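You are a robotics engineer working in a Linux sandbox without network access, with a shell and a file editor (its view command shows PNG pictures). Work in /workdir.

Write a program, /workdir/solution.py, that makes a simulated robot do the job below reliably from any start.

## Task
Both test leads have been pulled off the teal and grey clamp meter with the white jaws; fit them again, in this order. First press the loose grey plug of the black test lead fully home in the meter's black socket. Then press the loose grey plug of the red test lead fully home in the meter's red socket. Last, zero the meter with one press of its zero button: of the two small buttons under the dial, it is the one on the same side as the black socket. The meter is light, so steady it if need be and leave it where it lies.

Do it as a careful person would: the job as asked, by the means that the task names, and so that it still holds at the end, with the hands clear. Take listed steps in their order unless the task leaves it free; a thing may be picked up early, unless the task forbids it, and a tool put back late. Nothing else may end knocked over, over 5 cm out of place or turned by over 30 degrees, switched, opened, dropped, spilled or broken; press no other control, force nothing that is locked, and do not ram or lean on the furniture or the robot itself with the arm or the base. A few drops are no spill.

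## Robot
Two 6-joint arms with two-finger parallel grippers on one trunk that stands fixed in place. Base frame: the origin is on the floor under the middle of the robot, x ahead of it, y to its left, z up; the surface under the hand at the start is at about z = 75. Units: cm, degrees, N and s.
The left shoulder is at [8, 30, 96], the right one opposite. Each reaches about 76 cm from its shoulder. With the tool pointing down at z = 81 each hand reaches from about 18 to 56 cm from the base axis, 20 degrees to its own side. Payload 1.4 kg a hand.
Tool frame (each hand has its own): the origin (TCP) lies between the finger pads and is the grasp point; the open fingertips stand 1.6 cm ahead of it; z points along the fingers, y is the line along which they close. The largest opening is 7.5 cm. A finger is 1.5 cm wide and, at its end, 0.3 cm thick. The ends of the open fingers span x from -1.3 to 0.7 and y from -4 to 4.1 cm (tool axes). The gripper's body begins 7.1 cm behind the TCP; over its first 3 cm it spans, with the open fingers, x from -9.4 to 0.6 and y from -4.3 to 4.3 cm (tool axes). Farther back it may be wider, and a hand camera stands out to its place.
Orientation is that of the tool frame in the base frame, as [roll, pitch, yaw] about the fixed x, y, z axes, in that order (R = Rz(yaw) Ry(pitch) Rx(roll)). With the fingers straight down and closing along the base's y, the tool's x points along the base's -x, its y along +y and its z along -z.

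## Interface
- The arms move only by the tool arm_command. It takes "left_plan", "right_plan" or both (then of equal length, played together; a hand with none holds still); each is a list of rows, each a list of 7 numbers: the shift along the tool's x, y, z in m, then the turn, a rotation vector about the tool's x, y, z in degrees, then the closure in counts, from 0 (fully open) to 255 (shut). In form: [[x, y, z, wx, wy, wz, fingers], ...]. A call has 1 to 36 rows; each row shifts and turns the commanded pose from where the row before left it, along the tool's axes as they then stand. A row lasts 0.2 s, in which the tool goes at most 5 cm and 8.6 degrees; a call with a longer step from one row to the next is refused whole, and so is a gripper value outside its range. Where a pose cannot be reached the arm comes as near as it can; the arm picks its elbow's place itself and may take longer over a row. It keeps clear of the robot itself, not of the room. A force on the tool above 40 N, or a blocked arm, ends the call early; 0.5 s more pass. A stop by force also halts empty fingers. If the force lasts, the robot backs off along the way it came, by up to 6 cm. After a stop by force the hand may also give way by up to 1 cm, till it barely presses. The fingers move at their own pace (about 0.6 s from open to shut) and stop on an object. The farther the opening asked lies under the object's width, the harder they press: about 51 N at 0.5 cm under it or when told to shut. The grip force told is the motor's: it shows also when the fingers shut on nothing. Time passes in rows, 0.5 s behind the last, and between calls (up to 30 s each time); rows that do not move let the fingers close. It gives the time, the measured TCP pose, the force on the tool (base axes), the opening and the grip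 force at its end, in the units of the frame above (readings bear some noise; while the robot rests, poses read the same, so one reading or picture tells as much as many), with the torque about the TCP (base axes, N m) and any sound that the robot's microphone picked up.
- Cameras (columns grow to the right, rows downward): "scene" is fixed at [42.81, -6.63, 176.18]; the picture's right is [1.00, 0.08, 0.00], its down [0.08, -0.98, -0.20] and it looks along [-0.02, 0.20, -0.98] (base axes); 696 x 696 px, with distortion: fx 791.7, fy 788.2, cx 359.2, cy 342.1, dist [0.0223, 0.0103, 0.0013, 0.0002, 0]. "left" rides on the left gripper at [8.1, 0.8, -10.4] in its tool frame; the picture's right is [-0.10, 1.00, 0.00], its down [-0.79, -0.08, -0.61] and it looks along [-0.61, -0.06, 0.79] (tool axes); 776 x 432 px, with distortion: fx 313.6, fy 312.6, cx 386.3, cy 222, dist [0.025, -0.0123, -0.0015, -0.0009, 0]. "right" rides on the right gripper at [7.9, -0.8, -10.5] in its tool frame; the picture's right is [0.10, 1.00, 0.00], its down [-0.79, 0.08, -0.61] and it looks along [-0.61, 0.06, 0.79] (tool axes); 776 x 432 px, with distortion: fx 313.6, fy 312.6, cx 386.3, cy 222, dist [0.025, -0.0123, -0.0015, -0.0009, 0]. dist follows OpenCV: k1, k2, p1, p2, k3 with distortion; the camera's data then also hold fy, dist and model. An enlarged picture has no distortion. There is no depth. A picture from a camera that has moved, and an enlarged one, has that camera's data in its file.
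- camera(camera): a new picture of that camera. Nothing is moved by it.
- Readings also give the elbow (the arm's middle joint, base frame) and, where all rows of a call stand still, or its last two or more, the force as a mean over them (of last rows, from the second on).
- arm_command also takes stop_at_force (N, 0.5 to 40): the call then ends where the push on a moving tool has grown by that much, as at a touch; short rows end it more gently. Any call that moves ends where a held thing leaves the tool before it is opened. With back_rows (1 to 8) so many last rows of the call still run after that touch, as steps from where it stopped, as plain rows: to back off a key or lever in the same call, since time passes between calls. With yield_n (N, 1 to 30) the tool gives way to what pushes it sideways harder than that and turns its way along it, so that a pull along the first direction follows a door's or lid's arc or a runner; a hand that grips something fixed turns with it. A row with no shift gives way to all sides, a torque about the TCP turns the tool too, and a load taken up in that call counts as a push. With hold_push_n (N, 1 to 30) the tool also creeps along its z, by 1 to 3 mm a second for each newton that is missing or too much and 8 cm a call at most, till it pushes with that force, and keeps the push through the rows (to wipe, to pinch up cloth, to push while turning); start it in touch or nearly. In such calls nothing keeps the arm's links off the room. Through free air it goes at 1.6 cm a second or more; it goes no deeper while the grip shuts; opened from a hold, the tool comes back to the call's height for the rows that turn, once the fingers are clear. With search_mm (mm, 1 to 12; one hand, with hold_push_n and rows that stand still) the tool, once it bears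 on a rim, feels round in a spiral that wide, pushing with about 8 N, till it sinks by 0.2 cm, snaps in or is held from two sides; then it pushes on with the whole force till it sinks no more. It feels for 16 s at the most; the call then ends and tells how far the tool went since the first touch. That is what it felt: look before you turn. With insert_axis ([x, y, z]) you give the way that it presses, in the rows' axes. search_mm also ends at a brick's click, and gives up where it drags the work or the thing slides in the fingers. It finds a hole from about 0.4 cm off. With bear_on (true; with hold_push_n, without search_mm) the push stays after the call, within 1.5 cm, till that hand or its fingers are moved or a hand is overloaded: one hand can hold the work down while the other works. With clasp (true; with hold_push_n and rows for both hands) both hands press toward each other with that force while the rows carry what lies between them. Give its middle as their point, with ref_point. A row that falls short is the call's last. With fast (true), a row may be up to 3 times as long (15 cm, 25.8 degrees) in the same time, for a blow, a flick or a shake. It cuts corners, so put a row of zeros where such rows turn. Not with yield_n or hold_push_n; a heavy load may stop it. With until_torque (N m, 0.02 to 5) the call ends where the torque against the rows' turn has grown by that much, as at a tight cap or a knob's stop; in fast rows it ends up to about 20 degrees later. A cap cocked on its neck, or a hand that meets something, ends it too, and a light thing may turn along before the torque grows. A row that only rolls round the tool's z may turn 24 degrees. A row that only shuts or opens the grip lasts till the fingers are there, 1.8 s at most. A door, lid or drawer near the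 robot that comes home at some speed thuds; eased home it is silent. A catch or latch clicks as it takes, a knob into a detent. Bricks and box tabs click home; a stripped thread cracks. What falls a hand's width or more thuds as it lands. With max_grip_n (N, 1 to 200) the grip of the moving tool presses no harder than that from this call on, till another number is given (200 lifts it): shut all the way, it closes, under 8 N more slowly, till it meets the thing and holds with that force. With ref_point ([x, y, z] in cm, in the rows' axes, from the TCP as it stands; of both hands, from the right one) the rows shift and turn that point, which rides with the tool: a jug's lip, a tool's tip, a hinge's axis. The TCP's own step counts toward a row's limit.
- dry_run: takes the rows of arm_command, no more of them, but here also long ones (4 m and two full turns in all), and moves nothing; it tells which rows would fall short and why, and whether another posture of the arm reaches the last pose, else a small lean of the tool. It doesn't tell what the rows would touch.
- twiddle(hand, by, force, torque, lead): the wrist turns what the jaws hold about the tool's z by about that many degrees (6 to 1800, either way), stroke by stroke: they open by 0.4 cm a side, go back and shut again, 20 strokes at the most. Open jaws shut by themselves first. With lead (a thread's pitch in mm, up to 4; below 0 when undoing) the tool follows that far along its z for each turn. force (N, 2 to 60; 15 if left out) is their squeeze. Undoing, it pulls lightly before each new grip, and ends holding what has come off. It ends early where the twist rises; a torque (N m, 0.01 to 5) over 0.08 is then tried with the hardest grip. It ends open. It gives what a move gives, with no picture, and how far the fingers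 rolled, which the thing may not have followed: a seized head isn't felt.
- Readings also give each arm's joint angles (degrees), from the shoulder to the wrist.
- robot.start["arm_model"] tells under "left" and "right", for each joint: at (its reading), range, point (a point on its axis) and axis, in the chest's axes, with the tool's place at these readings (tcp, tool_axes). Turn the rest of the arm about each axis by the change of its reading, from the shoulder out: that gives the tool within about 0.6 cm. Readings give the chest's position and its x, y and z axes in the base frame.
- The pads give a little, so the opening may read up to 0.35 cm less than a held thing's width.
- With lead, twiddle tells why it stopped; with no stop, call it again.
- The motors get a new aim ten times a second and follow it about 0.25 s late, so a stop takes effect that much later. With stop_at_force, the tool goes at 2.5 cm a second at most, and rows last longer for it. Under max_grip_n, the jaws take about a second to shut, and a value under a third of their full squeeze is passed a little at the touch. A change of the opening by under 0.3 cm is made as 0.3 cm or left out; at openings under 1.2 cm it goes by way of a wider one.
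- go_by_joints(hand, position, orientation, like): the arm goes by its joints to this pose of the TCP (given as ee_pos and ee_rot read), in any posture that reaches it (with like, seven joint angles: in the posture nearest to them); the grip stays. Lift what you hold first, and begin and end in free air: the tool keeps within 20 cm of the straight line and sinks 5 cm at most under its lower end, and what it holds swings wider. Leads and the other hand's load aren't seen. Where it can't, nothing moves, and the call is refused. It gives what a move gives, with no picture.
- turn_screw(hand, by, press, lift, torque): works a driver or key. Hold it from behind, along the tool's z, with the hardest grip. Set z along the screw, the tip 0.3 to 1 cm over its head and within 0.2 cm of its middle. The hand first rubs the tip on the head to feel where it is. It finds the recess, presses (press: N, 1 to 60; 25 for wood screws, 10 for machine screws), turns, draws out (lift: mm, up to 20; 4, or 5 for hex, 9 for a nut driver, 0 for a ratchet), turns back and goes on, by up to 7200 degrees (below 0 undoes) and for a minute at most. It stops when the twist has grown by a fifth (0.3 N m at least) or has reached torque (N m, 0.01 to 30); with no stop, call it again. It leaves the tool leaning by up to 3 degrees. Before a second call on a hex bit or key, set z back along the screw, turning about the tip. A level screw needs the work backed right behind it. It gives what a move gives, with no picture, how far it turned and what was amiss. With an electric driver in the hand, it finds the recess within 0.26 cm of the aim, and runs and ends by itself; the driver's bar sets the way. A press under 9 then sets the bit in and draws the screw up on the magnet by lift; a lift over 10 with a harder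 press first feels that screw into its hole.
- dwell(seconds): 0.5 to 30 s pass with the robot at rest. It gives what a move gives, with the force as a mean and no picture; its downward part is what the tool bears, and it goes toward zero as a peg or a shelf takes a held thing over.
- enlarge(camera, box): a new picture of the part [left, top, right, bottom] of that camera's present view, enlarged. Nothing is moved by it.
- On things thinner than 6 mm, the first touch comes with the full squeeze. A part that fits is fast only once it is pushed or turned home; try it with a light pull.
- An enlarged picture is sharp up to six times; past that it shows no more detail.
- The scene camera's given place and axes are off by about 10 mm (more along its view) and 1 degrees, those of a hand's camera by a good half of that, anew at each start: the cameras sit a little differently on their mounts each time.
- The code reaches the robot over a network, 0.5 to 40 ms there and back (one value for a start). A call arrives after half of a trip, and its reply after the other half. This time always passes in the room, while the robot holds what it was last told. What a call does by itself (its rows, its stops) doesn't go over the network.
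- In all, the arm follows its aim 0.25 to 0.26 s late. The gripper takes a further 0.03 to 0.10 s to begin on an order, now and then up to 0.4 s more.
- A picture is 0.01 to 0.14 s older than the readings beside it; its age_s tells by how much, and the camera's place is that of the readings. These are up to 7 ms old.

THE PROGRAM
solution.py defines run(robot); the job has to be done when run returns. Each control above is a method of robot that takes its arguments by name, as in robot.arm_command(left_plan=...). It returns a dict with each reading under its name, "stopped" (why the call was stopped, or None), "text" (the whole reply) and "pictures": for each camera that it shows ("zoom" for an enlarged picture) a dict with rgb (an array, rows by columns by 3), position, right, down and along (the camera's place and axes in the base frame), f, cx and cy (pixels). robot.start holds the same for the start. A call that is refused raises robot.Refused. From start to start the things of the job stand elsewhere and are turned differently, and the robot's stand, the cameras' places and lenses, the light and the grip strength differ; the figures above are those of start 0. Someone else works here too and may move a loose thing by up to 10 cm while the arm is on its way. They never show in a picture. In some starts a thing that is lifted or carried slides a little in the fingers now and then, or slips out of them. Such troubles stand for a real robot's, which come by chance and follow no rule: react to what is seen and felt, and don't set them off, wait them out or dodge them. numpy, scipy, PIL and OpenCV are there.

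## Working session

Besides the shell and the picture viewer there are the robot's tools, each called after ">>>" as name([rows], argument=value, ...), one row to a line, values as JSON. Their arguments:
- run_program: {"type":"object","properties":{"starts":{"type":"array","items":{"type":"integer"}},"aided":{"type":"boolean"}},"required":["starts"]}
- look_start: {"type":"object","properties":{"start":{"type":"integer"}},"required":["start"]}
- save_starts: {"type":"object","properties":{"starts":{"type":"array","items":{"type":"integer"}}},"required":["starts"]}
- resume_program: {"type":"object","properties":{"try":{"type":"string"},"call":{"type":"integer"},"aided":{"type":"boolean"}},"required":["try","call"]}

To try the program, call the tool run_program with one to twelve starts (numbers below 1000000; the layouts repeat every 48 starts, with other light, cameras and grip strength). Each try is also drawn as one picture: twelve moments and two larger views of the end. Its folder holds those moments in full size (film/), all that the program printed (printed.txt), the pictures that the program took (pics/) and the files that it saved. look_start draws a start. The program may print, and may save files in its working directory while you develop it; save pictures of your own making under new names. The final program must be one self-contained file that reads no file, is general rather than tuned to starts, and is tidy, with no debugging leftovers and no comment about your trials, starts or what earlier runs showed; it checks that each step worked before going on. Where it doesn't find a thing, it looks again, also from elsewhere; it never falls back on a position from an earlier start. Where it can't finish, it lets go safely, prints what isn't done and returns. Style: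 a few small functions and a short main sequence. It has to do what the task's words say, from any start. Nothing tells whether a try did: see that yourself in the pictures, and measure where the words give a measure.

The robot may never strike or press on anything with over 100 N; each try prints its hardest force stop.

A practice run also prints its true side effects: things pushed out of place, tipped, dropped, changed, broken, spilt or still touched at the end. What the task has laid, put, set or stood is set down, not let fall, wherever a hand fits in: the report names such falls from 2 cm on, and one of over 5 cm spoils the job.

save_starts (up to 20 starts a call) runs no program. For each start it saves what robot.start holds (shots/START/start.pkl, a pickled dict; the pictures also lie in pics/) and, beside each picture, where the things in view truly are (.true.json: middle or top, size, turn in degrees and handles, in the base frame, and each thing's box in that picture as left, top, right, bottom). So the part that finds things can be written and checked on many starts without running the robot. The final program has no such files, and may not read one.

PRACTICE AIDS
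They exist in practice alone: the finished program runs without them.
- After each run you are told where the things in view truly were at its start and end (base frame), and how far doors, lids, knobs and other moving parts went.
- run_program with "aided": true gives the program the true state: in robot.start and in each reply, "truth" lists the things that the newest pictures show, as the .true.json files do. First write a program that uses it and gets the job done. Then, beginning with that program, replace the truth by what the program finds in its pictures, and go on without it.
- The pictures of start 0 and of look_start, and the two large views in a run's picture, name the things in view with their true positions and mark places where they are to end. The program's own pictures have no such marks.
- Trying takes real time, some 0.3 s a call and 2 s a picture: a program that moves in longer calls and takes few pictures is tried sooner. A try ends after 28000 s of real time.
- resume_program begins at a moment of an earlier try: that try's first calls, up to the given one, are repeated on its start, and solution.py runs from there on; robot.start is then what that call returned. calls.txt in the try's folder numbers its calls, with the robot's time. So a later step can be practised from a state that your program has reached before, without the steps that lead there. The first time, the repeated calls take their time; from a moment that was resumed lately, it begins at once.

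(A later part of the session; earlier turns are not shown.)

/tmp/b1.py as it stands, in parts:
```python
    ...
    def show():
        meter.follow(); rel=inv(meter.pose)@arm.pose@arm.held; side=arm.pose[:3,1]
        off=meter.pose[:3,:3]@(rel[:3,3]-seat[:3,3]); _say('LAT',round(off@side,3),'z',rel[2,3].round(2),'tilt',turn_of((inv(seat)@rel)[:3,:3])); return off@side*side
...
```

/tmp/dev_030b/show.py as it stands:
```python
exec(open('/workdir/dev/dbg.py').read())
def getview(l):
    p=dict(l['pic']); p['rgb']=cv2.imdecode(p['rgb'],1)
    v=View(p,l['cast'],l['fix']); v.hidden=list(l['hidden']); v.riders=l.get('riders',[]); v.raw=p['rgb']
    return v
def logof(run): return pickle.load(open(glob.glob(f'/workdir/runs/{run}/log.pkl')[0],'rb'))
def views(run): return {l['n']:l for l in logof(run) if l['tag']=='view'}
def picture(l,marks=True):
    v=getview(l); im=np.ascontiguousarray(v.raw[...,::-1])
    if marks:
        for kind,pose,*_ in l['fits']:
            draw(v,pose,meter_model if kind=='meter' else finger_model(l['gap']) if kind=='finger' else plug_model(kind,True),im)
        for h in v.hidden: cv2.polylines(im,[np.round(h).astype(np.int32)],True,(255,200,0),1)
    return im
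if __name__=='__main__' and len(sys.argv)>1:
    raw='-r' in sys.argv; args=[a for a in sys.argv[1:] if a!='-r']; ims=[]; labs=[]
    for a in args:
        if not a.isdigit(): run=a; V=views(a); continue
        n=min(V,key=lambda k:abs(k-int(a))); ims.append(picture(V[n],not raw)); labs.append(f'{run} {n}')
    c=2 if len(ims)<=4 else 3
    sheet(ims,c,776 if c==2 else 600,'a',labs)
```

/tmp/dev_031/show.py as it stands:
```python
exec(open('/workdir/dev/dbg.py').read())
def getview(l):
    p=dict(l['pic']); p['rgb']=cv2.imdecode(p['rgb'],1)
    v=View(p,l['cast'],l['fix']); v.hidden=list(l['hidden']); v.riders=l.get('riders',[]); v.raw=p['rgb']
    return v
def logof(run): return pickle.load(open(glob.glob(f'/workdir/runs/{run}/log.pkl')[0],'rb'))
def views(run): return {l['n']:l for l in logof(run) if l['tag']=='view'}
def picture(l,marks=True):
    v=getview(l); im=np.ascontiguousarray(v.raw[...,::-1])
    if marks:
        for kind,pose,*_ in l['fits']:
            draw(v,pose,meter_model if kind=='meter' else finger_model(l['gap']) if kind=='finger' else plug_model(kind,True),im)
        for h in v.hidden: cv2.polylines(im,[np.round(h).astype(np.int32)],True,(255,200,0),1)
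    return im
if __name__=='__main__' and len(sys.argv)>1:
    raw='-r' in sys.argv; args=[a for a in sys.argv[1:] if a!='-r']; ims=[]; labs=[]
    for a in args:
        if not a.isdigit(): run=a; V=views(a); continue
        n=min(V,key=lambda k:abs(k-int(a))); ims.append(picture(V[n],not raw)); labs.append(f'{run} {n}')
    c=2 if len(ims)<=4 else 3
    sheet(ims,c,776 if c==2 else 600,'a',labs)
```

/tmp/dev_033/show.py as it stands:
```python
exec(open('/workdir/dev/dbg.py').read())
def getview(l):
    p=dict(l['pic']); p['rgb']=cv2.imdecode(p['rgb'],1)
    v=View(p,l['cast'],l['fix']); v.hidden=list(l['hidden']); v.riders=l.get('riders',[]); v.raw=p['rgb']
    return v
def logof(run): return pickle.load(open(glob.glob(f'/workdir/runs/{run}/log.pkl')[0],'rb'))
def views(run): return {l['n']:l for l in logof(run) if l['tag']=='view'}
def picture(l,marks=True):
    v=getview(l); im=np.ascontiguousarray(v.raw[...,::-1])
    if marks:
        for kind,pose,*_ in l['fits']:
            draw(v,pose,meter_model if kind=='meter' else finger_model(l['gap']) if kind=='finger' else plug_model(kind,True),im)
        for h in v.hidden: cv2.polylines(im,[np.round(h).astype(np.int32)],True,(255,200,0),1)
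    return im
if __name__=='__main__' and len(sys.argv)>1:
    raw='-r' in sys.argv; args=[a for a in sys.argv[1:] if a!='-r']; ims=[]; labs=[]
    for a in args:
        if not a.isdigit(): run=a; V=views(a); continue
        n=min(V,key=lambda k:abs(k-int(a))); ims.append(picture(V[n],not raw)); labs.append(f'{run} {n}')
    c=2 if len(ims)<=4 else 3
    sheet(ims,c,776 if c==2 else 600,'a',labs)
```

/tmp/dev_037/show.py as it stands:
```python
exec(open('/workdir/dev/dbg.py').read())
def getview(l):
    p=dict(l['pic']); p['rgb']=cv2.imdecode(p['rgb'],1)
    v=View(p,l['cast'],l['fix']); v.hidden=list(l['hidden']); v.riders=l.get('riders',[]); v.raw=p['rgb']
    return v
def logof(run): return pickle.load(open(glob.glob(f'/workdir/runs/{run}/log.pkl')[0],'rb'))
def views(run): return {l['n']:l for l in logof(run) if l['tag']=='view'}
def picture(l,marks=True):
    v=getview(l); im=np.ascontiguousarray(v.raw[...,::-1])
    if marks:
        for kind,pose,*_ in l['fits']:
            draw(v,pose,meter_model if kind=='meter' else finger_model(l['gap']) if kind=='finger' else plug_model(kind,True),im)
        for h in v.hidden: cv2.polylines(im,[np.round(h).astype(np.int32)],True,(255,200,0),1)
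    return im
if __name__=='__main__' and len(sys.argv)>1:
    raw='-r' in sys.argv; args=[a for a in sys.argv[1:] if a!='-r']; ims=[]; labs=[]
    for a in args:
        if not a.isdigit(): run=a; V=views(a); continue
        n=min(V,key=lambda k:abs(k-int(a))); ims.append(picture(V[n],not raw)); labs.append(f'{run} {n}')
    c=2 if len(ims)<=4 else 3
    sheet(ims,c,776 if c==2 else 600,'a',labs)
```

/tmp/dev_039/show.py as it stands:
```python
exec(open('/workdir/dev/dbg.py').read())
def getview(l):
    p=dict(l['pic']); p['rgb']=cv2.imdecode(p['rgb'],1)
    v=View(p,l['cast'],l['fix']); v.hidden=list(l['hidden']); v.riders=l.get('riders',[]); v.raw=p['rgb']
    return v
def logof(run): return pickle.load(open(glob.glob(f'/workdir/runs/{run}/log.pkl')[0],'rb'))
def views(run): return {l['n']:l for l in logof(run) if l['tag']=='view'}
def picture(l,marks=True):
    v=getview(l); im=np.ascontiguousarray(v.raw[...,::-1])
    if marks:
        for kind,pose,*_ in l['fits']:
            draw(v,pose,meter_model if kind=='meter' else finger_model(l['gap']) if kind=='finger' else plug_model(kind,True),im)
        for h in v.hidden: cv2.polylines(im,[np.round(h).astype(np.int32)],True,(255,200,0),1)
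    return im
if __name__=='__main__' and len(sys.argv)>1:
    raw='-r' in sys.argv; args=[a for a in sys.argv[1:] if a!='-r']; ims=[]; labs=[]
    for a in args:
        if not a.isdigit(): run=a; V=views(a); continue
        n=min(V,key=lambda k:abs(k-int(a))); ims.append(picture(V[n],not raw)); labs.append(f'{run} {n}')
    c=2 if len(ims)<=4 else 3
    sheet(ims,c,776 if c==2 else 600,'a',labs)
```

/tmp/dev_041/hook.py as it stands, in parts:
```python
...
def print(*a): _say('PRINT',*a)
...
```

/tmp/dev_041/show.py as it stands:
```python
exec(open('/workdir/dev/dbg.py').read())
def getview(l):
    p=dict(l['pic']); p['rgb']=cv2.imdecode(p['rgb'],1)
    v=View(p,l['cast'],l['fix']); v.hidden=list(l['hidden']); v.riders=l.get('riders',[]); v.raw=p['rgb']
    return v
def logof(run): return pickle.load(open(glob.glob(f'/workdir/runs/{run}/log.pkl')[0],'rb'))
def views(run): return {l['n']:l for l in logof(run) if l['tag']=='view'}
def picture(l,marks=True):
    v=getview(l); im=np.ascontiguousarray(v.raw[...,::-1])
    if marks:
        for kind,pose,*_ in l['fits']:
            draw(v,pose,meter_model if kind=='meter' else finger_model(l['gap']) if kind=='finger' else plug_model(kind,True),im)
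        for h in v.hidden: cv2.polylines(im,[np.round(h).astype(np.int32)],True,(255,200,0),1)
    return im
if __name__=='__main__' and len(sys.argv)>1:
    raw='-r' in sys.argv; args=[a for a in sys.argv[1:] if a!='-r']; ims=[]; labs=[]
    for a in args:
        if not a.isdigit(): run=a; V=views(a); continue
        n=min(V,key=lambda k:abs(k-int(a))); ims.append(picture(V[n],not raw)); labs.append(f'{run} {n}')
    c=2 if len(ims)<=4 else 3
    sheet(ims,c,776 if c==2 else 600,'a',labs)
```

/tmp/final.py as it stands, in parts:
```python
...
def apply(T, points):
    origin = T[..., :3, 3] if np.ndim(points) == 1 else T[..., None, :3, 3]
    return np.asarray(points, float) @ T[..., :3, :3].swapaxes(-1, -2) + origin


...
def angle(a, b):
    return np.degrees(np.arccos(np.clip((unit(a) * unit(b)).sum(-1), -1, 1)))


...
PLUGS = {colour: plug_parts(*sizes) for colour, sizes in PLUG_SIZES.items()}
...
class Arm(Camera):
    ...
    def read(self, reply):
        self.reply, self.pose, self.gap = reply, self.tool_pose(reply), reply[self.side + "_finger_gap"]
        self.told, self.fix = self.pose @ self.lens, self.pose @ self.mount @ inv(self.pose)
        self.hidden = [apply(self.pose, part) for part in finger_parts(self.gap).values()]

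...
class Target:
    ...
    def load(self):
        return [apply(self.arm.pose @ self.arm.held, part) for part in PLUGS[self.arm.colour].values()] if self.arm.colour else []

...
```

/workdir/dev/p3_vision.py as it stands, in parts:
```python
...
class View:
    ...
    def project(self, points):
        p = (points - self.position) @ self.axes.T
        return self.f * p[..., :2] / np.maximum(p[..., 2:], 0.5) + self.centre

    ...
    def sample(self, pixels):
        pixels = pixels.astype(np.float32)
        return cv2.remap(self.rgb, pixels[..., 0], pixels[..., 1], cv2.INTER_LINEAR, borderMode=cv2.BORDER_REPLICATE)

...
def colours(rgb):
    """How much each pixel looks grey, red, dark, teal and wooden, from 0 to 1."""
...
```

```bash
cd /workdir; awk '$1>=70 && $1<=136' runs/043_start330/log.txt | grep -v REHEARSE | cut -c1-170; cat dev/dbg.py
```

```text
 70  94.5 PLUG red [ 31.99 -11.99  75.5 ] z[-0.86 -0.47  0.19] h119 anchor [ 2.46 29.5 ] free inf ease 57 lacks -inf spots 152
 71 123.8   move r 22 [30.79 -8.57 82.66] h118 t7 r-0 lag [-0.13  0.13 -0.17] F [-1.3 -2.6  1.4] gap 1.89 lee16
 72 123.8  fit right red [ 32.91 -10.7   75.79] z[-0.88 -0.44  0.19] h117 1.00 138 moved [ 0.08 -0.53  0.3 ] 2
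 72 123.8 GRASP right hand over [ 32.91 -10.7   75.79] z[-0.88 -0.44  0.19] h117 cost 39.1 flip 0 h117 t6 r0 right 0
 72 123.8  settle [-0.22  0.11 -3.61] 1.4
 73 142.0   move r 8 [30.77 -8.09 79.2 ] h118 t7 r-0 lag [-0.33 -0.21 -0.33] F [ 2.3 -1.1  1.4] gap 1.89 lee14
 74 142.0  fit right red [ 33.08 -10.85  76.21] z[-0.88 -0.46 -0.11] h117 0.77 79 moved [ 0.17 -0.15  0.42] 17
 74 142.0  settle [-0.45 -0.82 -0.04] 16.5
 75 145.3   move r 11 [29.94 -9.11 78.99] h118 t7 r-17 lag [-0.33 -0.23 -0.2 ] F [-1.6 -0.9  0.9] gap 1.89 lee7
 76 145.3  fit right red [ 33.03 -10.84  75.49] z[-0.88 -0.44  0.19] h117 0.89 141 moved [-0.05  0.01 -0.71] 17
 76 145.3  settle [ 0.39  0.28 -0.26] 17.1
 77 148.1   move r 10 [30.75 -8.53 78.86] h117 t8 r0 lag [-0.35 -0.32 -0.27] F [0.7 0.4 1.3] gap 1.89 lee15
 78 148.1  fit right red [ 32.98 -10.73  75.68] z[-0.88 -0.44  0.17] h117 0.96 119 moved [-0.05  0.11  0.18] 1
 78 148.1  nudge [-0.07  0.04 -2.4 ]
 79 151.0   move r 10 [30.65 -8.57 76.66] h117 t8 r0 lag [-0.37 -0.3  -0.49] F [ 1.2 -0.7  4.8] gap 1.89 lee14
 80 152.4   move r 3 [30.2  -8.85 76.62] h116 t8 r1 lag [ 0.08 -0.02 -0.45] F [-2.  -2.4  4.5] gap 0.56 lee14
 80 152.4 TAKEN 0.56
 81 153.5   move r 3 [29.63 -7.88 78.77] h117 t8 r1 lag [0.1  0.08 0.6 ] F [ 3.1  0.9 -2.4] gap 0.56 lee13
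 82 153.5  fit right red [ 31.81 -10.07  77.81] z[-0.88 -0.42  0.21] h116 0.72 51 moved [-0.07  0.02  0.02] 1
 83 155.4   move r 6 [36.49 -6.28 83.82] h117 t8 r1 lag [ 0.03 -0.03  0.03] F [-6.  -3.6 -0.4] gap 0.56 lee32
 83 155.4 BEGIN hand_over
 86 165.6   move r 42 [43.29  9.02 89.29] h163 t-15 r75 lag [-0.48 -0.03 -0.13] F [ 0.7 -0.4  1.4] gap 0.55 lee1
 87 165.6  fit right red [44.5  11.97 89.02] z[-0.26 -0.23  0.94] h-90 0.52 35 moved [ 0.02 -0.05 -0.09] 1
 87 165.6  fit right red [44.29 12.06 88.99] z[-0.14 -0.23  0.96] h-88 0.67 44 moved [-0.21  0.48  0.07] 7
 88 173.0   move l 28 [42.67 14.12 99.18] h-89 t32 r9 lag [ 0.1  -0.29 -0.06] F [-6.2  1.4 -3.6] gap 2.18 lee24
 89 173.0  fit left red [44.8  12.17 88.82] z[-0.08 -0.24  0.97] h-87 0.97 73 moved [ 0.51  0.11 -0.18] 4
 89 173.0  settle [ 1.65 -2.12 -6.12] 3.6
 90 177.3   move l 12 [44.42 11.63 93.64] h-89 t31 r6 lag [ 0.06  0.03 -0.63] F [0.  0.  1.3] gap 2.18 lee33
 91 177.3  fit left red [44.59 12.14 88.98] z[-0.08 -0.19  0.98] h-89 0.92 46 moved [-0.21 -0.04  0.16] 3
 91 177.3  nudge [-0.23  0.46 -0.39]
 92 178.7   move l 3 [44.45 12.03 93.09] h-89 t31 r5 lag [-0.17  0.08 -0.48] F [-1.6 -0.3  0.4] gap 2.18 lee33
 93 178.7  fit left red [44.56 12.18 88.94] z[-0.08 -0.24  0.97] h-88 0.94 42 moved [-0.03  0.04 -0.03] 3
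 93 178.7  nudge [-0.25 -0.   -0.02]
 94 179.9   move l 2 [44.35 12.1  93.01] h-89 t33 r4 lag [-0.25  0.03 -0.45] F [0.2 0.  0.9] gap 2.18 lee33
 95 179.9  fit left red [44.53 12.17 88.88] z[-0.07 -0.23  0.97] h-88 0.93 40 moved [-0.03 -0.   -0.06] 1
 95 179.9  nudge [ 0.02  0.49 -2.1 ]
 96 182.4   move l 9 [44.15 12.65 90.97] h-88 t33 r4 lag [-0.08 -0.01 -0.53] F [-0.5 -1.   2.3] gap 2.18 lee37
 97 183.7   move l 3 [44.2  12.63 90.94] h-89 t33 r4 lag [-0.13  0.01 -0.5 ] F [ 0.6 -0.6  2.1] gap 0.97 lee37
 97 183.7 TAKEN 0.97
 98 184.9   move r 3 [43.21  9.04 89.28] h163 t-15 r75 lag [-0.4  -0.05 -0.12] F [ 0.6 -0.5  1.4] gap 1.23 lee1
 99 186.0   text right hand out of reach, approached as far as the arm can: row 3 (row 3: the arm would meet the robot's body; short by 0.7 cm and 0.0 degrees)
 99 186.0   move r 6 [41.65  9.29 89.36] h163 t-15 r75 lag [0. 0. 0.] F [ 0.9 -0.3  0.8] gap 1.23 lee-0
100 186.8   text right hand out of reach, approached as far as the arm can: row 1 (row 1: the arm would meet the robot's body; short by 1.2 cm and 0.0 degrees)
100 186.8   move r 2 [41.49  9.39 89.34] h162 t-15 r75 lag [0. 0. 0.] F [ 0.5 -1.8  3. ] gap 1.23 lee-0
101 187.5   text right hand out of reach, approached as far as the arm can: row 1 (row 1: the arm would meet the robot's body; short by 1.3 cm and 0.0 degrees)
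101 187.5   move r 2 [41.49  9.39 89.36] h163 t-15 r75 lag [0. 0. 0.] F [ 0.5 -1.4  1.4] gap 1.23 lee-0
102 190.0   move r 9 [ 36.38  -9.99 104.87] h164 t-14 r76 lag [ 0.11 -0.62  0.49] F [ 3.1  4.2 -2. ] gap 1.23 lee5
103 194.6   move r 20 [ 25.08 -45.03  94.14] h-35 t16 r-0 lag [-0.08  0.03 -0.14] F [0.7 1.2 0.7] gap 1.23 lee15
103 194.6 DONE hand_over
104 194.6  fit left red [44.33 12.16 88.86] z[-0.07 -0.22  0.97] h-89 0.00 0 moved [-0.03  0.02  0.02] 2
104 194.6  fit left red [44.6  11.48 88.98] z[-0.02 -0.22  0.98] h-91 0.49 18 moved [ 0.27 -0.29  0.21] 3
104 194.6  fit left red [44.65 10.89 88.37] z[-0.08  0.06  0.99] h-96 0.44 37 moved [ 0.31 -0.49 -0.32] 17
105 200.0   move l 9 [54.53 -1.5  87.22] h-77 t46 r1 lag [ 0.15 -0.34 -0.37] F [-7.6  4.4 -0.8] gap 0.97 lee14
106 200.0  fit left meter [54.15 -5.65 78.24] z[-0.03 -0.02  1.  ] h92 0.94 258 moved [-0.17 -0.03  0.03] 3
107 200.0  fit left red [54.9  -2.44 85.32] z[-0.02  0.01  1.  ] h-78 0.52 21 moved [ 0.14 -0.01  0.04] 1
107 200.0  fit left red [55.   -3.06 85.19] z[-0.01  0.03  1.  ] h-80 0.63 27 moved [ 0.01 -0.22 -0.13] 3
107 200.0 CARRY yaw -174 sl0 h-77 t46 r1
107 200.0  settle [ 0.29 -2.52 -4.86] 3.2
108 207.6   move l 11 [54.96 -4.62 82.83] h-78 t44 r3 lag [-0.05  0.15 -0.8 ] F [0.2 0.6 2. ] gap 0.97 lee12
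109 207.6  fit left red [55.43 -6.18 80.82] z[-0.03 -0.    1.  ] h-82 0.36 10 moved [-0.02 -0.06  0.06] 1
109 207.6  fit left red [55.41 -6.17 80.95] z[-0.12  0.41  0.91] h-85 0.89 59 moved [-0.08  0.4   0.13] 25
110 207.6  fit left meter [54.03 -5.71 78.41] z[-0.04 -0.01  1.  ] h93 0.89 354 moved [-0.11 -0.06  0.18] 1
110 207.6   base [-0.5  -0.25  2.49]
110 207.6  settle [-0.26  0.31 -0.04] 25.4
111 211.1   text left hand out of reach, approached as far as the arm can: row 8 (row 8: the arm can't take that pose from this posture; short by 1.6 cm and 1.0 degrees)
111 211.1 PRINT Lifting the plug again: a pose is out of reach.
112 212.8   move l 6 [47.32 -0.74 88.6 ] h-77 t18 r3 lag [ 0.01 -0.06  1.08] F [13.9 -8.2  0.3] gap 0.97 lee8
112 212.8 INSERT False
113 212.8  fit left red [47.61 -1.35 86.17] z[-0.04 -0.02  1.  ] h-81 0.93 78 moved [-0.02 -0.04 -0.03] 1
113 212.8 PRINT Starting this step again: the socket is out of reach with this grasp.
114 214.6   move r 3 [ 25.04 -44.96  94.08] h-35 t16 r-0 lag [-0.04 -0.04 -0.08] F [-0.7  1.   0.5] gap 7.49 lee15
114 214.6 BEGIN lay_down
115 216.0   move l 1 [47.14 -0.79 88.9 ] h-77 t18 r3 lag [ 0.02 -0.01  1.28] F [ 4.8 -2.7 -0.4] gap 0.97 lee8
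116 217.6   move l 5 [41.33 -4.57 85.66] h-77 t15 r-0 lag [-0.07 -0.06  0.33] F [ 6.1 -4.9  0.7] gap 0.97 lee12
116 217.6  settle [-0.06 -0.06 -6.67] 0.4
117 220.1   move l 10 [41.14 -4.79 79.45] h-76 t15 r0 lag [ 0.08  0.09 -0.13] F [-4.5  3.2  0. ] gap 0.97 lee19
117 220.1  nudge [-0.  -0.  -0.6]
118 221.3   move l 3 [41.23 -4.87 79.01] h-76 t15 r0 lag [-0.01  0.17 -0.3 ] F [-0.7 -1.   1.3] gap 0.97 lee19
118 221.3  nudge [-0.  -0.  -0.6]
119 222.4   move l 3 [41.3  -4.9  78.53] h-76 t15 r1 lag [-0.08  0.2  -0.43] F [-1.5  0.1  2. ] gap 0.97 lee19
119 222.4  nudge [-0.  -0.  -0.6]
120 223.5   move l 3 [41.29 -4.94 78.09] h-76 t15 r1 lag [-0.06  0.24 -0.59] F [0.8 0.3 3.4] gap 0.97 lee20
120 223.5  nudge [-0.  -0.  -0.6]
121 224.7   move l 3 [41.31 -4.94 78.06] h-76 t15 r1 lag [-0.08  0.24 -1.17] F [ 0.3 -1.1  4.3] gap 0.97 lee20
121 224.7 DONE lay_down
122 226.4   move l 3 [41.26 -4.95 78.14] h-76 t15 r1 lag [-0.03  0.25 -1.25] F [-0.8  0.4  0.6] gap 1.77 lee20
123 228.0   move l 5 [40.93 -4.49 80.5 ] h-76 t14 r-0 lag [ 0.3  -0.21  1.39] F [ 1.1  0.2 -2.6] gap 1.77 lee17
124 229.2   move l 3 [40.99 -4.45 84.04] h-76 t14 r-0 lag [ 0.24 -0.25  1.49] F [-1.4  0.9 -4.1] gap 1.77 lee13
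125 230.7   move l 3 [40.94 -4.54 84.32] h-77 t14 r-0 lag [ 0.29 -0.16  1.21] F [ 1.6 -1.4 -0.3] gap 7.46 lee13
126 234.9   move l 18 [24.99 44.63 94.06] h35 t15 r1 lag [ 0.01  0.37 -0.06] F [3.6 2.7 1.2] gap 7.46 lee15
127 234.9  fit scene meter [52.49 -7.15 79.62] z[-0.    0.01  1.  ] h90 0.86 398 moved [-0.39 -0.13  1.52] 0
127 234.9 SURVEY [52.88 -7.02 78.1 ] z[-0.    0.01  1.  ] h90 ['black'] False
134 234.9  fit scene red [34.59 -6.78 78.51] z[-0.2  -0.18  0.96] h176 0.76 143 moved [0.01 0.46 3.51] 52
136 234.9 PLUG red [34.81 -6.48 75.09] z[-0.2  -0.18  0.96] h176 anchor [ 1.16 27.12] free inf ease 2 lacks -inf spots 138 CROSSED
import pickle,json,time,sys,glob
for n in ('p1_geom','p2_shapes','p3_vision','p4_arm','p5_plan','sheet'): exec(open(f'/workdir/dev/{n}.py').read())
np.set_printoptions(precision=2, suppress=True, linewidth=170)
def load(p):
    j=json.load(open(p+'.json')); j={k:(np.array(v) if isinstance(v,list) else v) for k,v in j.items()}; j['rgb']=cv2.imread(p+'.png')[...,::-1].copy(); return j
def undist(p):
    K=np.array([[p['f'],0,p['cx']],[0,p['fy'],p['cy']],[0,0,1]]); K2=K.copy(); K2[1,1]=p['f']
    q=dict(p); q['rgb']=cv2.undistort(p['rgb'],K,np.array(p['dist']),None,K2); return q
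def pose_of(r,hand): return frame(r[hand+'_ee_pos'],Rotation.from_euler('xyz',r[hand+'_ee_rot'],degrees=True).as_matrix())
def draw(view,pose,model,im=None,reach=3):
    if im is None: im=np.ascontiguousarray(np.clip(view.rgb[...,::-1]*165,0,255).astype(np.uint8))
    f=match(view,pose,model,reach)
    if f is None: return im
    P,N,E,W=f; uv=view.project(apply(pose,P)); m=abs(((uv-E)*N).sum(1))
    for p,w,e in zip(uv,W,m): cv2.circle(im,(int(p[0]*16),int(p[1]*16)),18,(0,255,0) if w>.5 and e<1.3 else (0,0,255),-1,cv2.LINE_AA,4)
    return im

def bundle(items,params,free,make,model_of,install,reaches=(5,4,3,2.5,2.5),dof=6,prior=None,sig=None):
    """items: [view,pose,key]; make(params,key)->parts; install(params) sets globals"""
    from scipy.sparse import lil_matrix
    p0=dict(params)
    for reach in reaches:
        install(params); D=[]
        for v,pose,key in items:
            TRACE.clear(); f=match(v,pose,model_of(key),reach); D.append((f,list(TRACE)))
        def res(x,raw=False):
            p=dict(params); p.update(zip(free,x[:len(free)])); out=[]; cache={}
            for i,((v,pose,key),(f,tr)) in enumerate(zip(items,D)):
                if key not in cache: cache[key]=make(p,key)
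                parts=cache[key]; s=np.zeros(6); s[:dof]=x[len(free)+dof*i:len(free)+dof*i+dof]
                P=np.vstack([parts[n][a]*(1-w)+parts[n][b]*w for n,a,b,w in tr])
                m=((v.project(apply(pose@frame(s[:3],turn(s[3:]*10)),P))-f[2])*f[1]).sum(1)
                out.append(m[f[3]>.5] if raw else np.sqrt(f[3]*np.log1p((m/max(reach/4,.5))**2))*np.sign(m))
            if not raw: out.append([(p[k]-p0[k])/(sig or {}).get(k,0.3) for k in free])
            return np.concatenate(out)
        x0=np.r_[[params[k] for k in free],np.zeros(dof*len(items))]
        r=least_squares(res,x0,method='lm',max_nfev=15*len(x0))
        x=r.x; e=res(x,True); params.update(zip(free,map(float,x[:len(free)])))
        for i,it in enumerate(items):
            s=np.zeros(6); s[:dof]=x[len(free)+dof*i:len(free)+dof*i+dof]; it[1]=it[1]@frame(s[:3],turn(s[3:]*10))
    install(params)
    sd=np.sqrt(np.diag(np.linalg.pinv(r.jac.T@r.jac)))[:len(free)]
    print('median miss',np.median(abs(e)),{k:(round(params[k],3),round(float(s),3)) for k,s in zip(free,sd)})
    return params
```

```bash
cd /workdir; python3 dev/show.py 043_start330 -r 70 72 134 138 141 299 308 378 380; grep -E 'PLUG|fit scene red' runs/043_start330/log.txt | cut -c1-150; grep -i -E 'plug' runs/043_start330/printed.txt | head; ls runs/043_start330
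```

```text
 22  11.0 PLUG black [35.13  5.52 75.04] z[-0.11 -0.02  0.99] h139 anchor [-14.99  29.17] free inf ease 69 lacks -inf spots 130
 68  94.5  fit scene red [ 31.89 -12.08  78.32] z[-0.86 -0.47  0.19] h119 0.98 175 moved [-0.02 -0.19  3.32] 3
 70  94.5 PLUG red [ 31.99 -11.99  75.5 ] z[-0.86 -0.47  0.19] h119 anchor [ 2.46 29.5 ] free inf ease 57 lacks -inf spots 152
134 234.9  fit scene red [34.59 -6.78 78.51] z[-0.2  -0.18  0.96] h176 0.76 143 moved [0.01 0.46 3.51] 52
136 234.9 PLUG red [34.81 -6.48 75.09] z[-0.2  -0.18  0.96] h176 anchor [ 1.16 27.12] free inf ease 2 lacks -inf spots 138 CROSSED
277 556.0  fit scene red [32.03 -8.45 77.35] z[-0.26 -0.49  0.83] h147 0.77 145 moved [0.2  0.3  2.35] 34
279 556.0 PLUG red [32.11 -8.3  75.19] z[-0.26 -0.49  0.83] h147 anchor [ 2.13 28.21] free inf ease 29 lacks -inf spots 147
297 635.7  fit scene red [32.03 -8.45 77.35] z[-0.26 -0.49  0.83] h147 0.77 146 moved [0.2  0.3  2.35] 34
299 635.7 PLUG red [32.11 -8.3  75.19] z[-0.26 -0.49  0.83] h147 anchor [ 2.12 28.21] free inf ease 29 lacks -inf spots 147
376 841.8  fit scene red [34.64 -5.54 78.31] z[-0.03 -0.94  0.34] h-179 0.89 159 moved [-0.22 -0.26  3.31] 12
378 841.8 PLUG red [34.83 -5.25 75.45] z[-0.03 -0.94  0.34] h-179 anchor [-13.29  12.95] free inf ease 41 lacks -inf spots 134 CROSSED
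calls.txt
film
film.png
log.pkl
log.txt
pics
printed.txt
solution.py
```

View /workdir/viz/a.png

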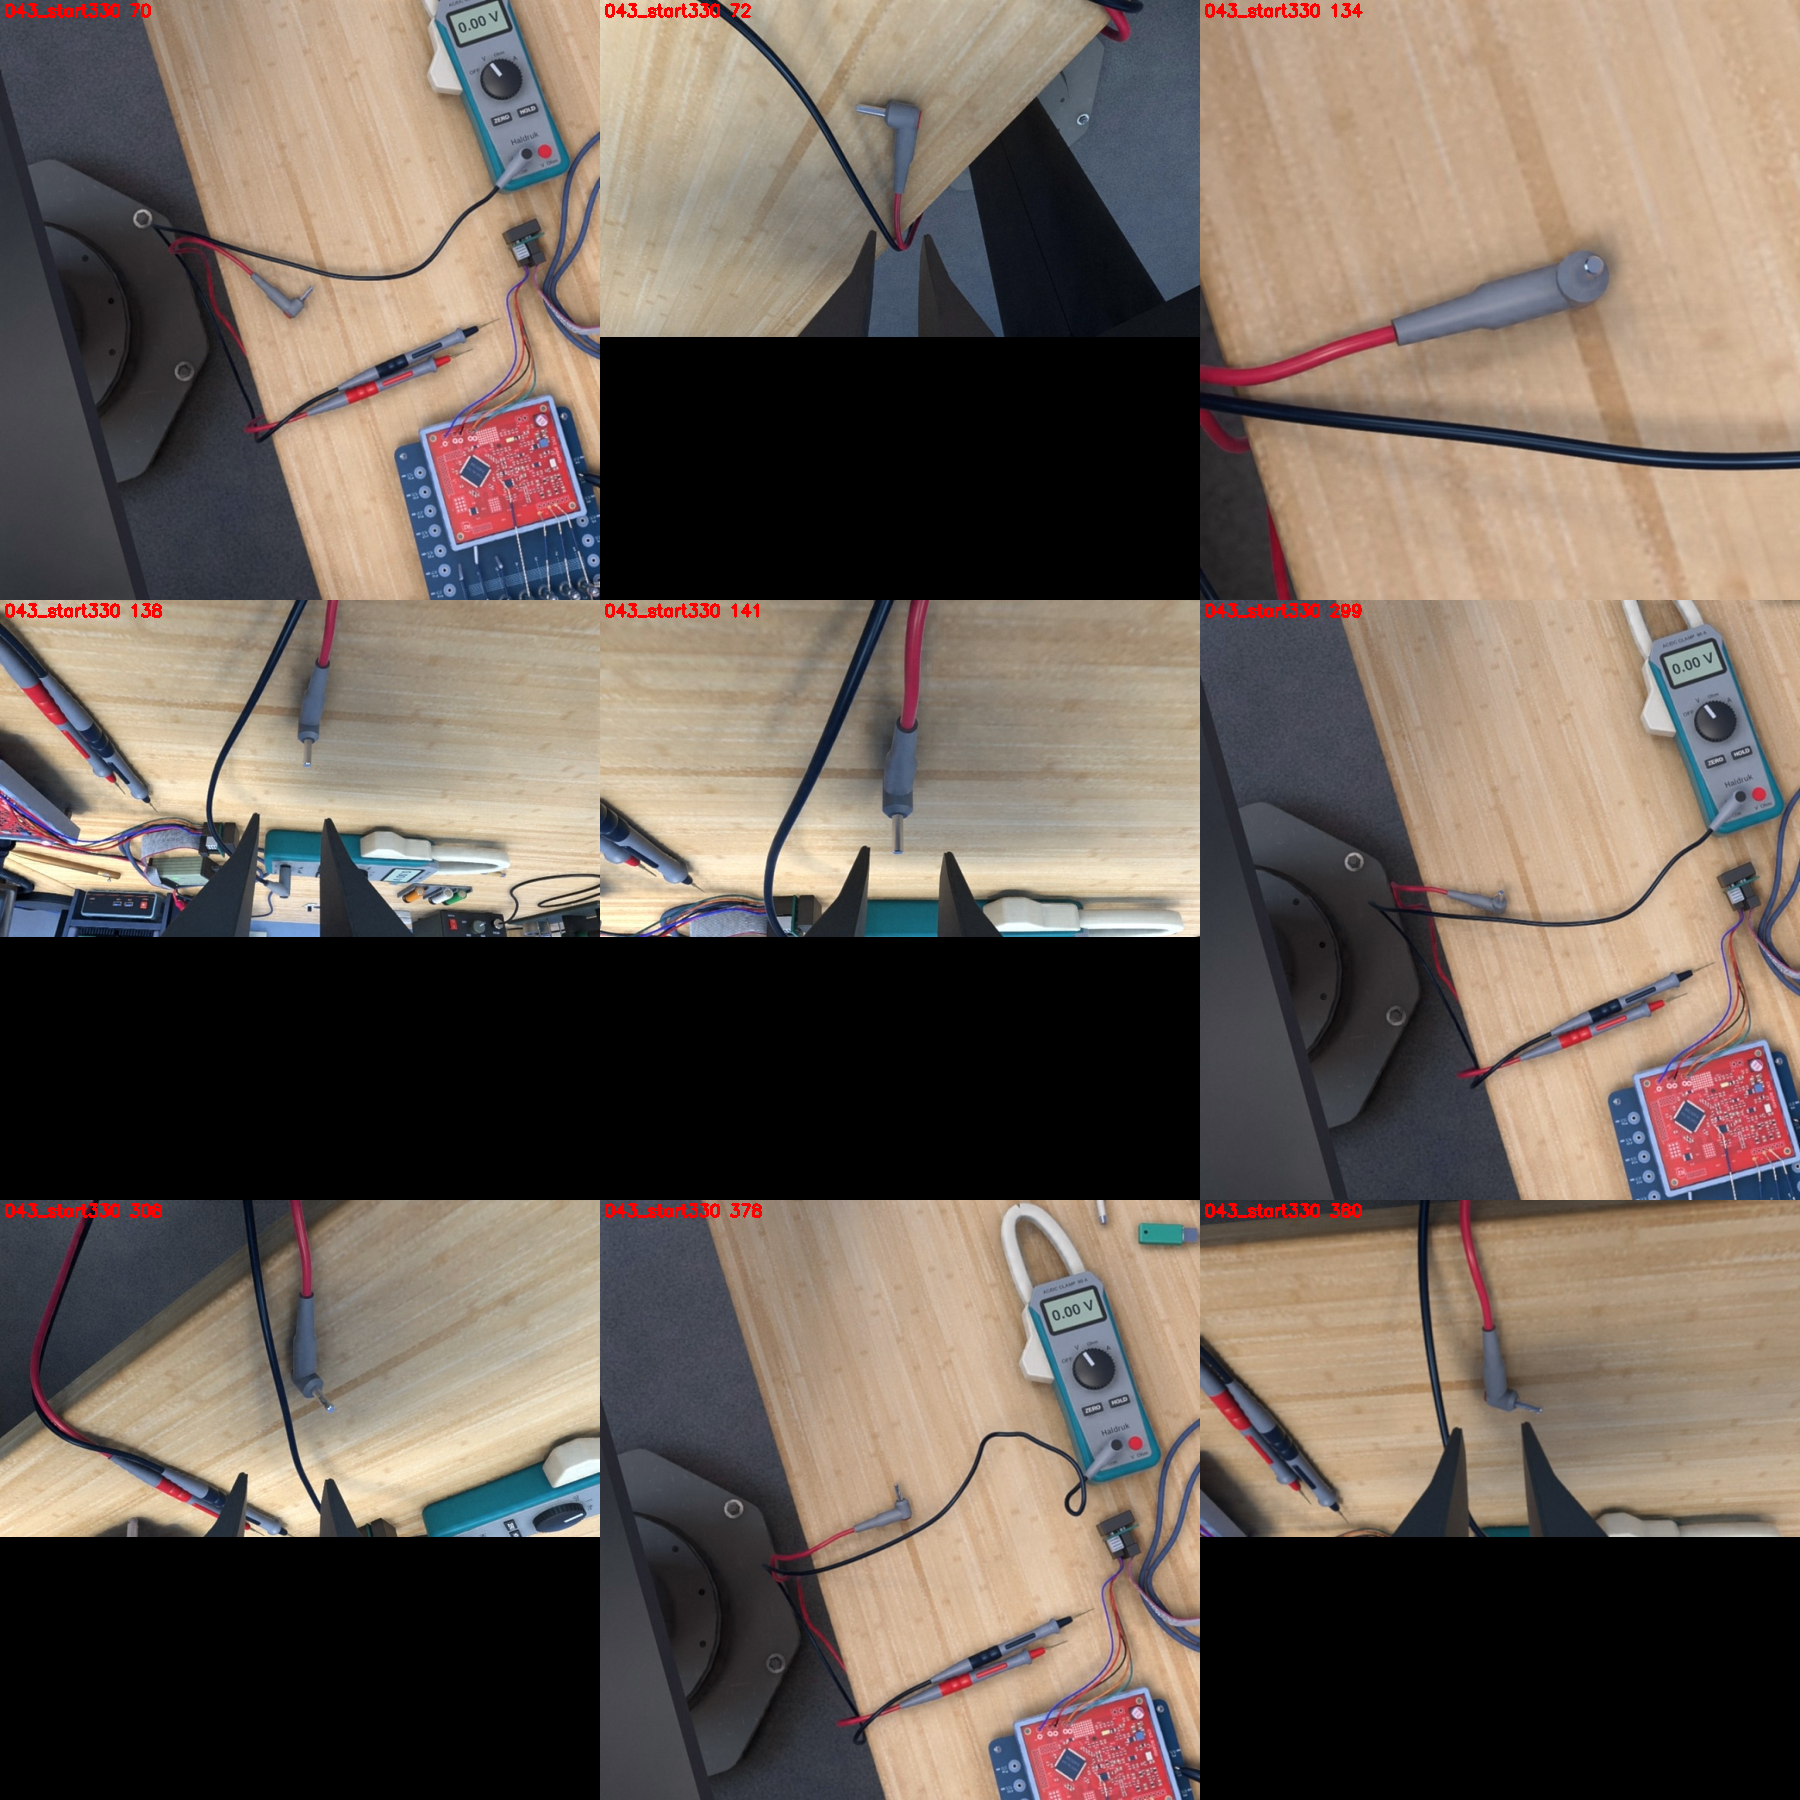

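```bash
cd /workdir; for d in runs/03[3-9]_* runs/04*; do if [ -f $d/log.txt ]; then c=$(grep -c 'not to be seen' $d/log.txt); if [ $c -ge 1 ]; then echo "$(basename $d): $c  $(tail -2 $d/log.txt | tr '\n' ' ' | cut -c1-140)"; fi; fi; done
cat > dev/capcheck.py <<'E'
exec(open('/workdir/dev/show.py').read().split("if __name__")[0])
rows=[]
for d in sorted(glob.glob('/workdir/runs/04[0-3]_*/log.pkl')):
    run=d.split('/')[-2]
    for l in pickle.load(open(d,'rb')):
        if l['tag']!='view' or not l['fits']: continue
        kind,pose,share,count,_=l['fits'][-1]
        if kind not in PLUGS or share<0.6 or count<40 or (l['gap'] is not None and l['gap']<1.3): continue
        v=getview(l); parts=PLUGS[kind]; a=angle(pose[:3,2],v.position-apply(pose,parts['cap'].mean(0)))
        if a>70: continue
        spots=0.5*(parts['cap']+parts['cap'].mean(0))[::4]
        sh=colours(v.sample(v.project(apply(pose,spots))[None]))
        rows.append((kind,sh[kind].mean(),sh[kind].max(),sh['grey'].mean(),a,run,l['n'],l['cam'],share))
for k in PLUGS:
    r=sorted([x for x in rows if x[0]==k],key=lambda x:x[1]); print(k,len(r))
    for x in r[:22]: print('  %.2f max %.2f grey %.2f ang %.0f %s %d %s %.2f'%x[1:])
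E
time python3 dev/capcheck.py
```

```text
040_start292: 2  325 944.5   move l 13 [24.99 44.82 93.89] h35 t14 r0 lag [0.01 0.18 0.11] F [4.1 4.3 2.2] gap 7.46 lee15 325 944.5 LATE 
043_start324: 2  401 978.6 PRINT Starting this step again: the red plug is not to be seen. 401 978.6 LATE 
black 206
  0.00 max 0.00 grey 0.00 ang 6 041_start304 26 scene 0.84
  0.00 max 0.00 grey 1.00 ang 14 041_start304 36 scene 0.61
  0.00 max 0.00 grey 0.00 ang 6 041_start304 86 scene 0.84
  0.00 max 0.00 grey 1.00 ang 15 041_start304 95 scene 0.61
  0.00 max 0.00 grey 0.00 ang 7 041_start304 122 scene 0.82
  0.00 max 0.00 grey 1.00 ang 16 041_start304 131 scene 0.62
  0.00 max 0.00 grey 0.00 ang 7 041_start304 225 scene 0.82
  0.00 max 0.00 grey 1.00 ang 14 041_start304 236 scene 0.62
  0.00 max 0.00 grey 0.00 ang 7 041_start304 320 scene 0.81
  0.00 max 0.00 grey 1.00 ang 14 041_start304 331 scene 0.62
  0.03 max 0.05 grey 1.00 ang 1 041_start311 27 scene 0.98
  0.10 max 0.20 grey 1.00 ang 49 041_start309 27 left 0.79
  0.16 max 0.20 grey 1.00 ang 24 042_start320 22 scene 0.93
  0.17 max 0.19 grey 0.99 ang 13 040_start296 23 scene 0.87
  0.23 max 0.31 grey 1.00 ang 48 041_start309 29 left 0.82
  0.32 max 0.36 grey 1.00 ang 1 042_start318 22 scene 0.94
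  0.33 max 0.36 grey 1.00 ang 14 040_start297 20 scene 0.90
  0.34 max 0.38 grey 1.00 ang 16 043_start326 20 scene 0.93
  0.36 max 0.39 grey 1.00 ang 1 040_start295 23 scene 0.97
  0.37 max 0.38 grey 1.00 ang 21 041_start303 20 scene 0.87
  0.48 max 0.50 grey 1.00 ang 1 043_start334 20 scene 1.00
  0.49 max 0.52 grey 1.00 ang 11 043_start330 20 scene 0.83
red 276
  0.00 max 0.00 grey 0.82 ang 52 041_start303 341 right 0.95
  0.00 max 0.00 grey 0.83 ang 64 041_start307 107 scene 0.88
  0.00 max 0.00 grey 0.00 ang 65 043_start329 98 right 0.83
  0.00 max 0.00 grey 1.00 ang 10 043_start330 134 scene 0.76
  0.00 max 0.00 grey 0.91 ang 49 043_start330 138 right 0.68
  0.00 max 0.00 grey 1.00 ang 30 043_start330 277 scene 0.77
  0.00 max 0.00 grey 0.87 ang 34 043_start330 281 left 0.69
  0.00 max 0.00 grey 0.95 ang 33 043_start330 286 right 0.61
  0.00 max 0.00 grey 1.00 ang 30 043_start330 297 scene 0.77
  0.00 max 0.00 grey 1.00 ang 4 043_start330 301 left 0.61
  0.00 max 0.00 grey 1.00 ang 28 043_start330 304 right 0.73
  0.00 max 0.00 grey 0.89 ang 53 043_start330 308 right 0.66
  0.00 max 0.00 grey 1.00 ang 55 043_start330 311 right 0.71
  0.00 max 0.00 grey 1.00 ang 58 043_start330 314 right 0.67
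  0.00 max 0.00 grey 0.85 ang 65 043_start330 376 scene 0.89
  0.44 max 1.00 grey 0.00 ang 54 041_start308 74 right 0.70
  0.50 max 1.00 grey 0.23 ang 36 040_start298 107 scene 0.88
  0.50 max 1.00 grey 0.22 ang 36 040_start298 129 scene 0.89
  0.77 max 1.00 grey 0.00 ang 62 041_start308 76 right 0.71
  0.82 max 1.00 grey 0.00 ang 25 040_start297 70 scene 0.68
  1.00 max 1.00 grey 0.00 ang 12 040_start288 67 scene 1.00
  1.00 max 1.00 grey 0.00 ang 55 040_start288 71 left 0.82
real	0m11.358s
user	0m10.210s
sys	0m1.010s
```

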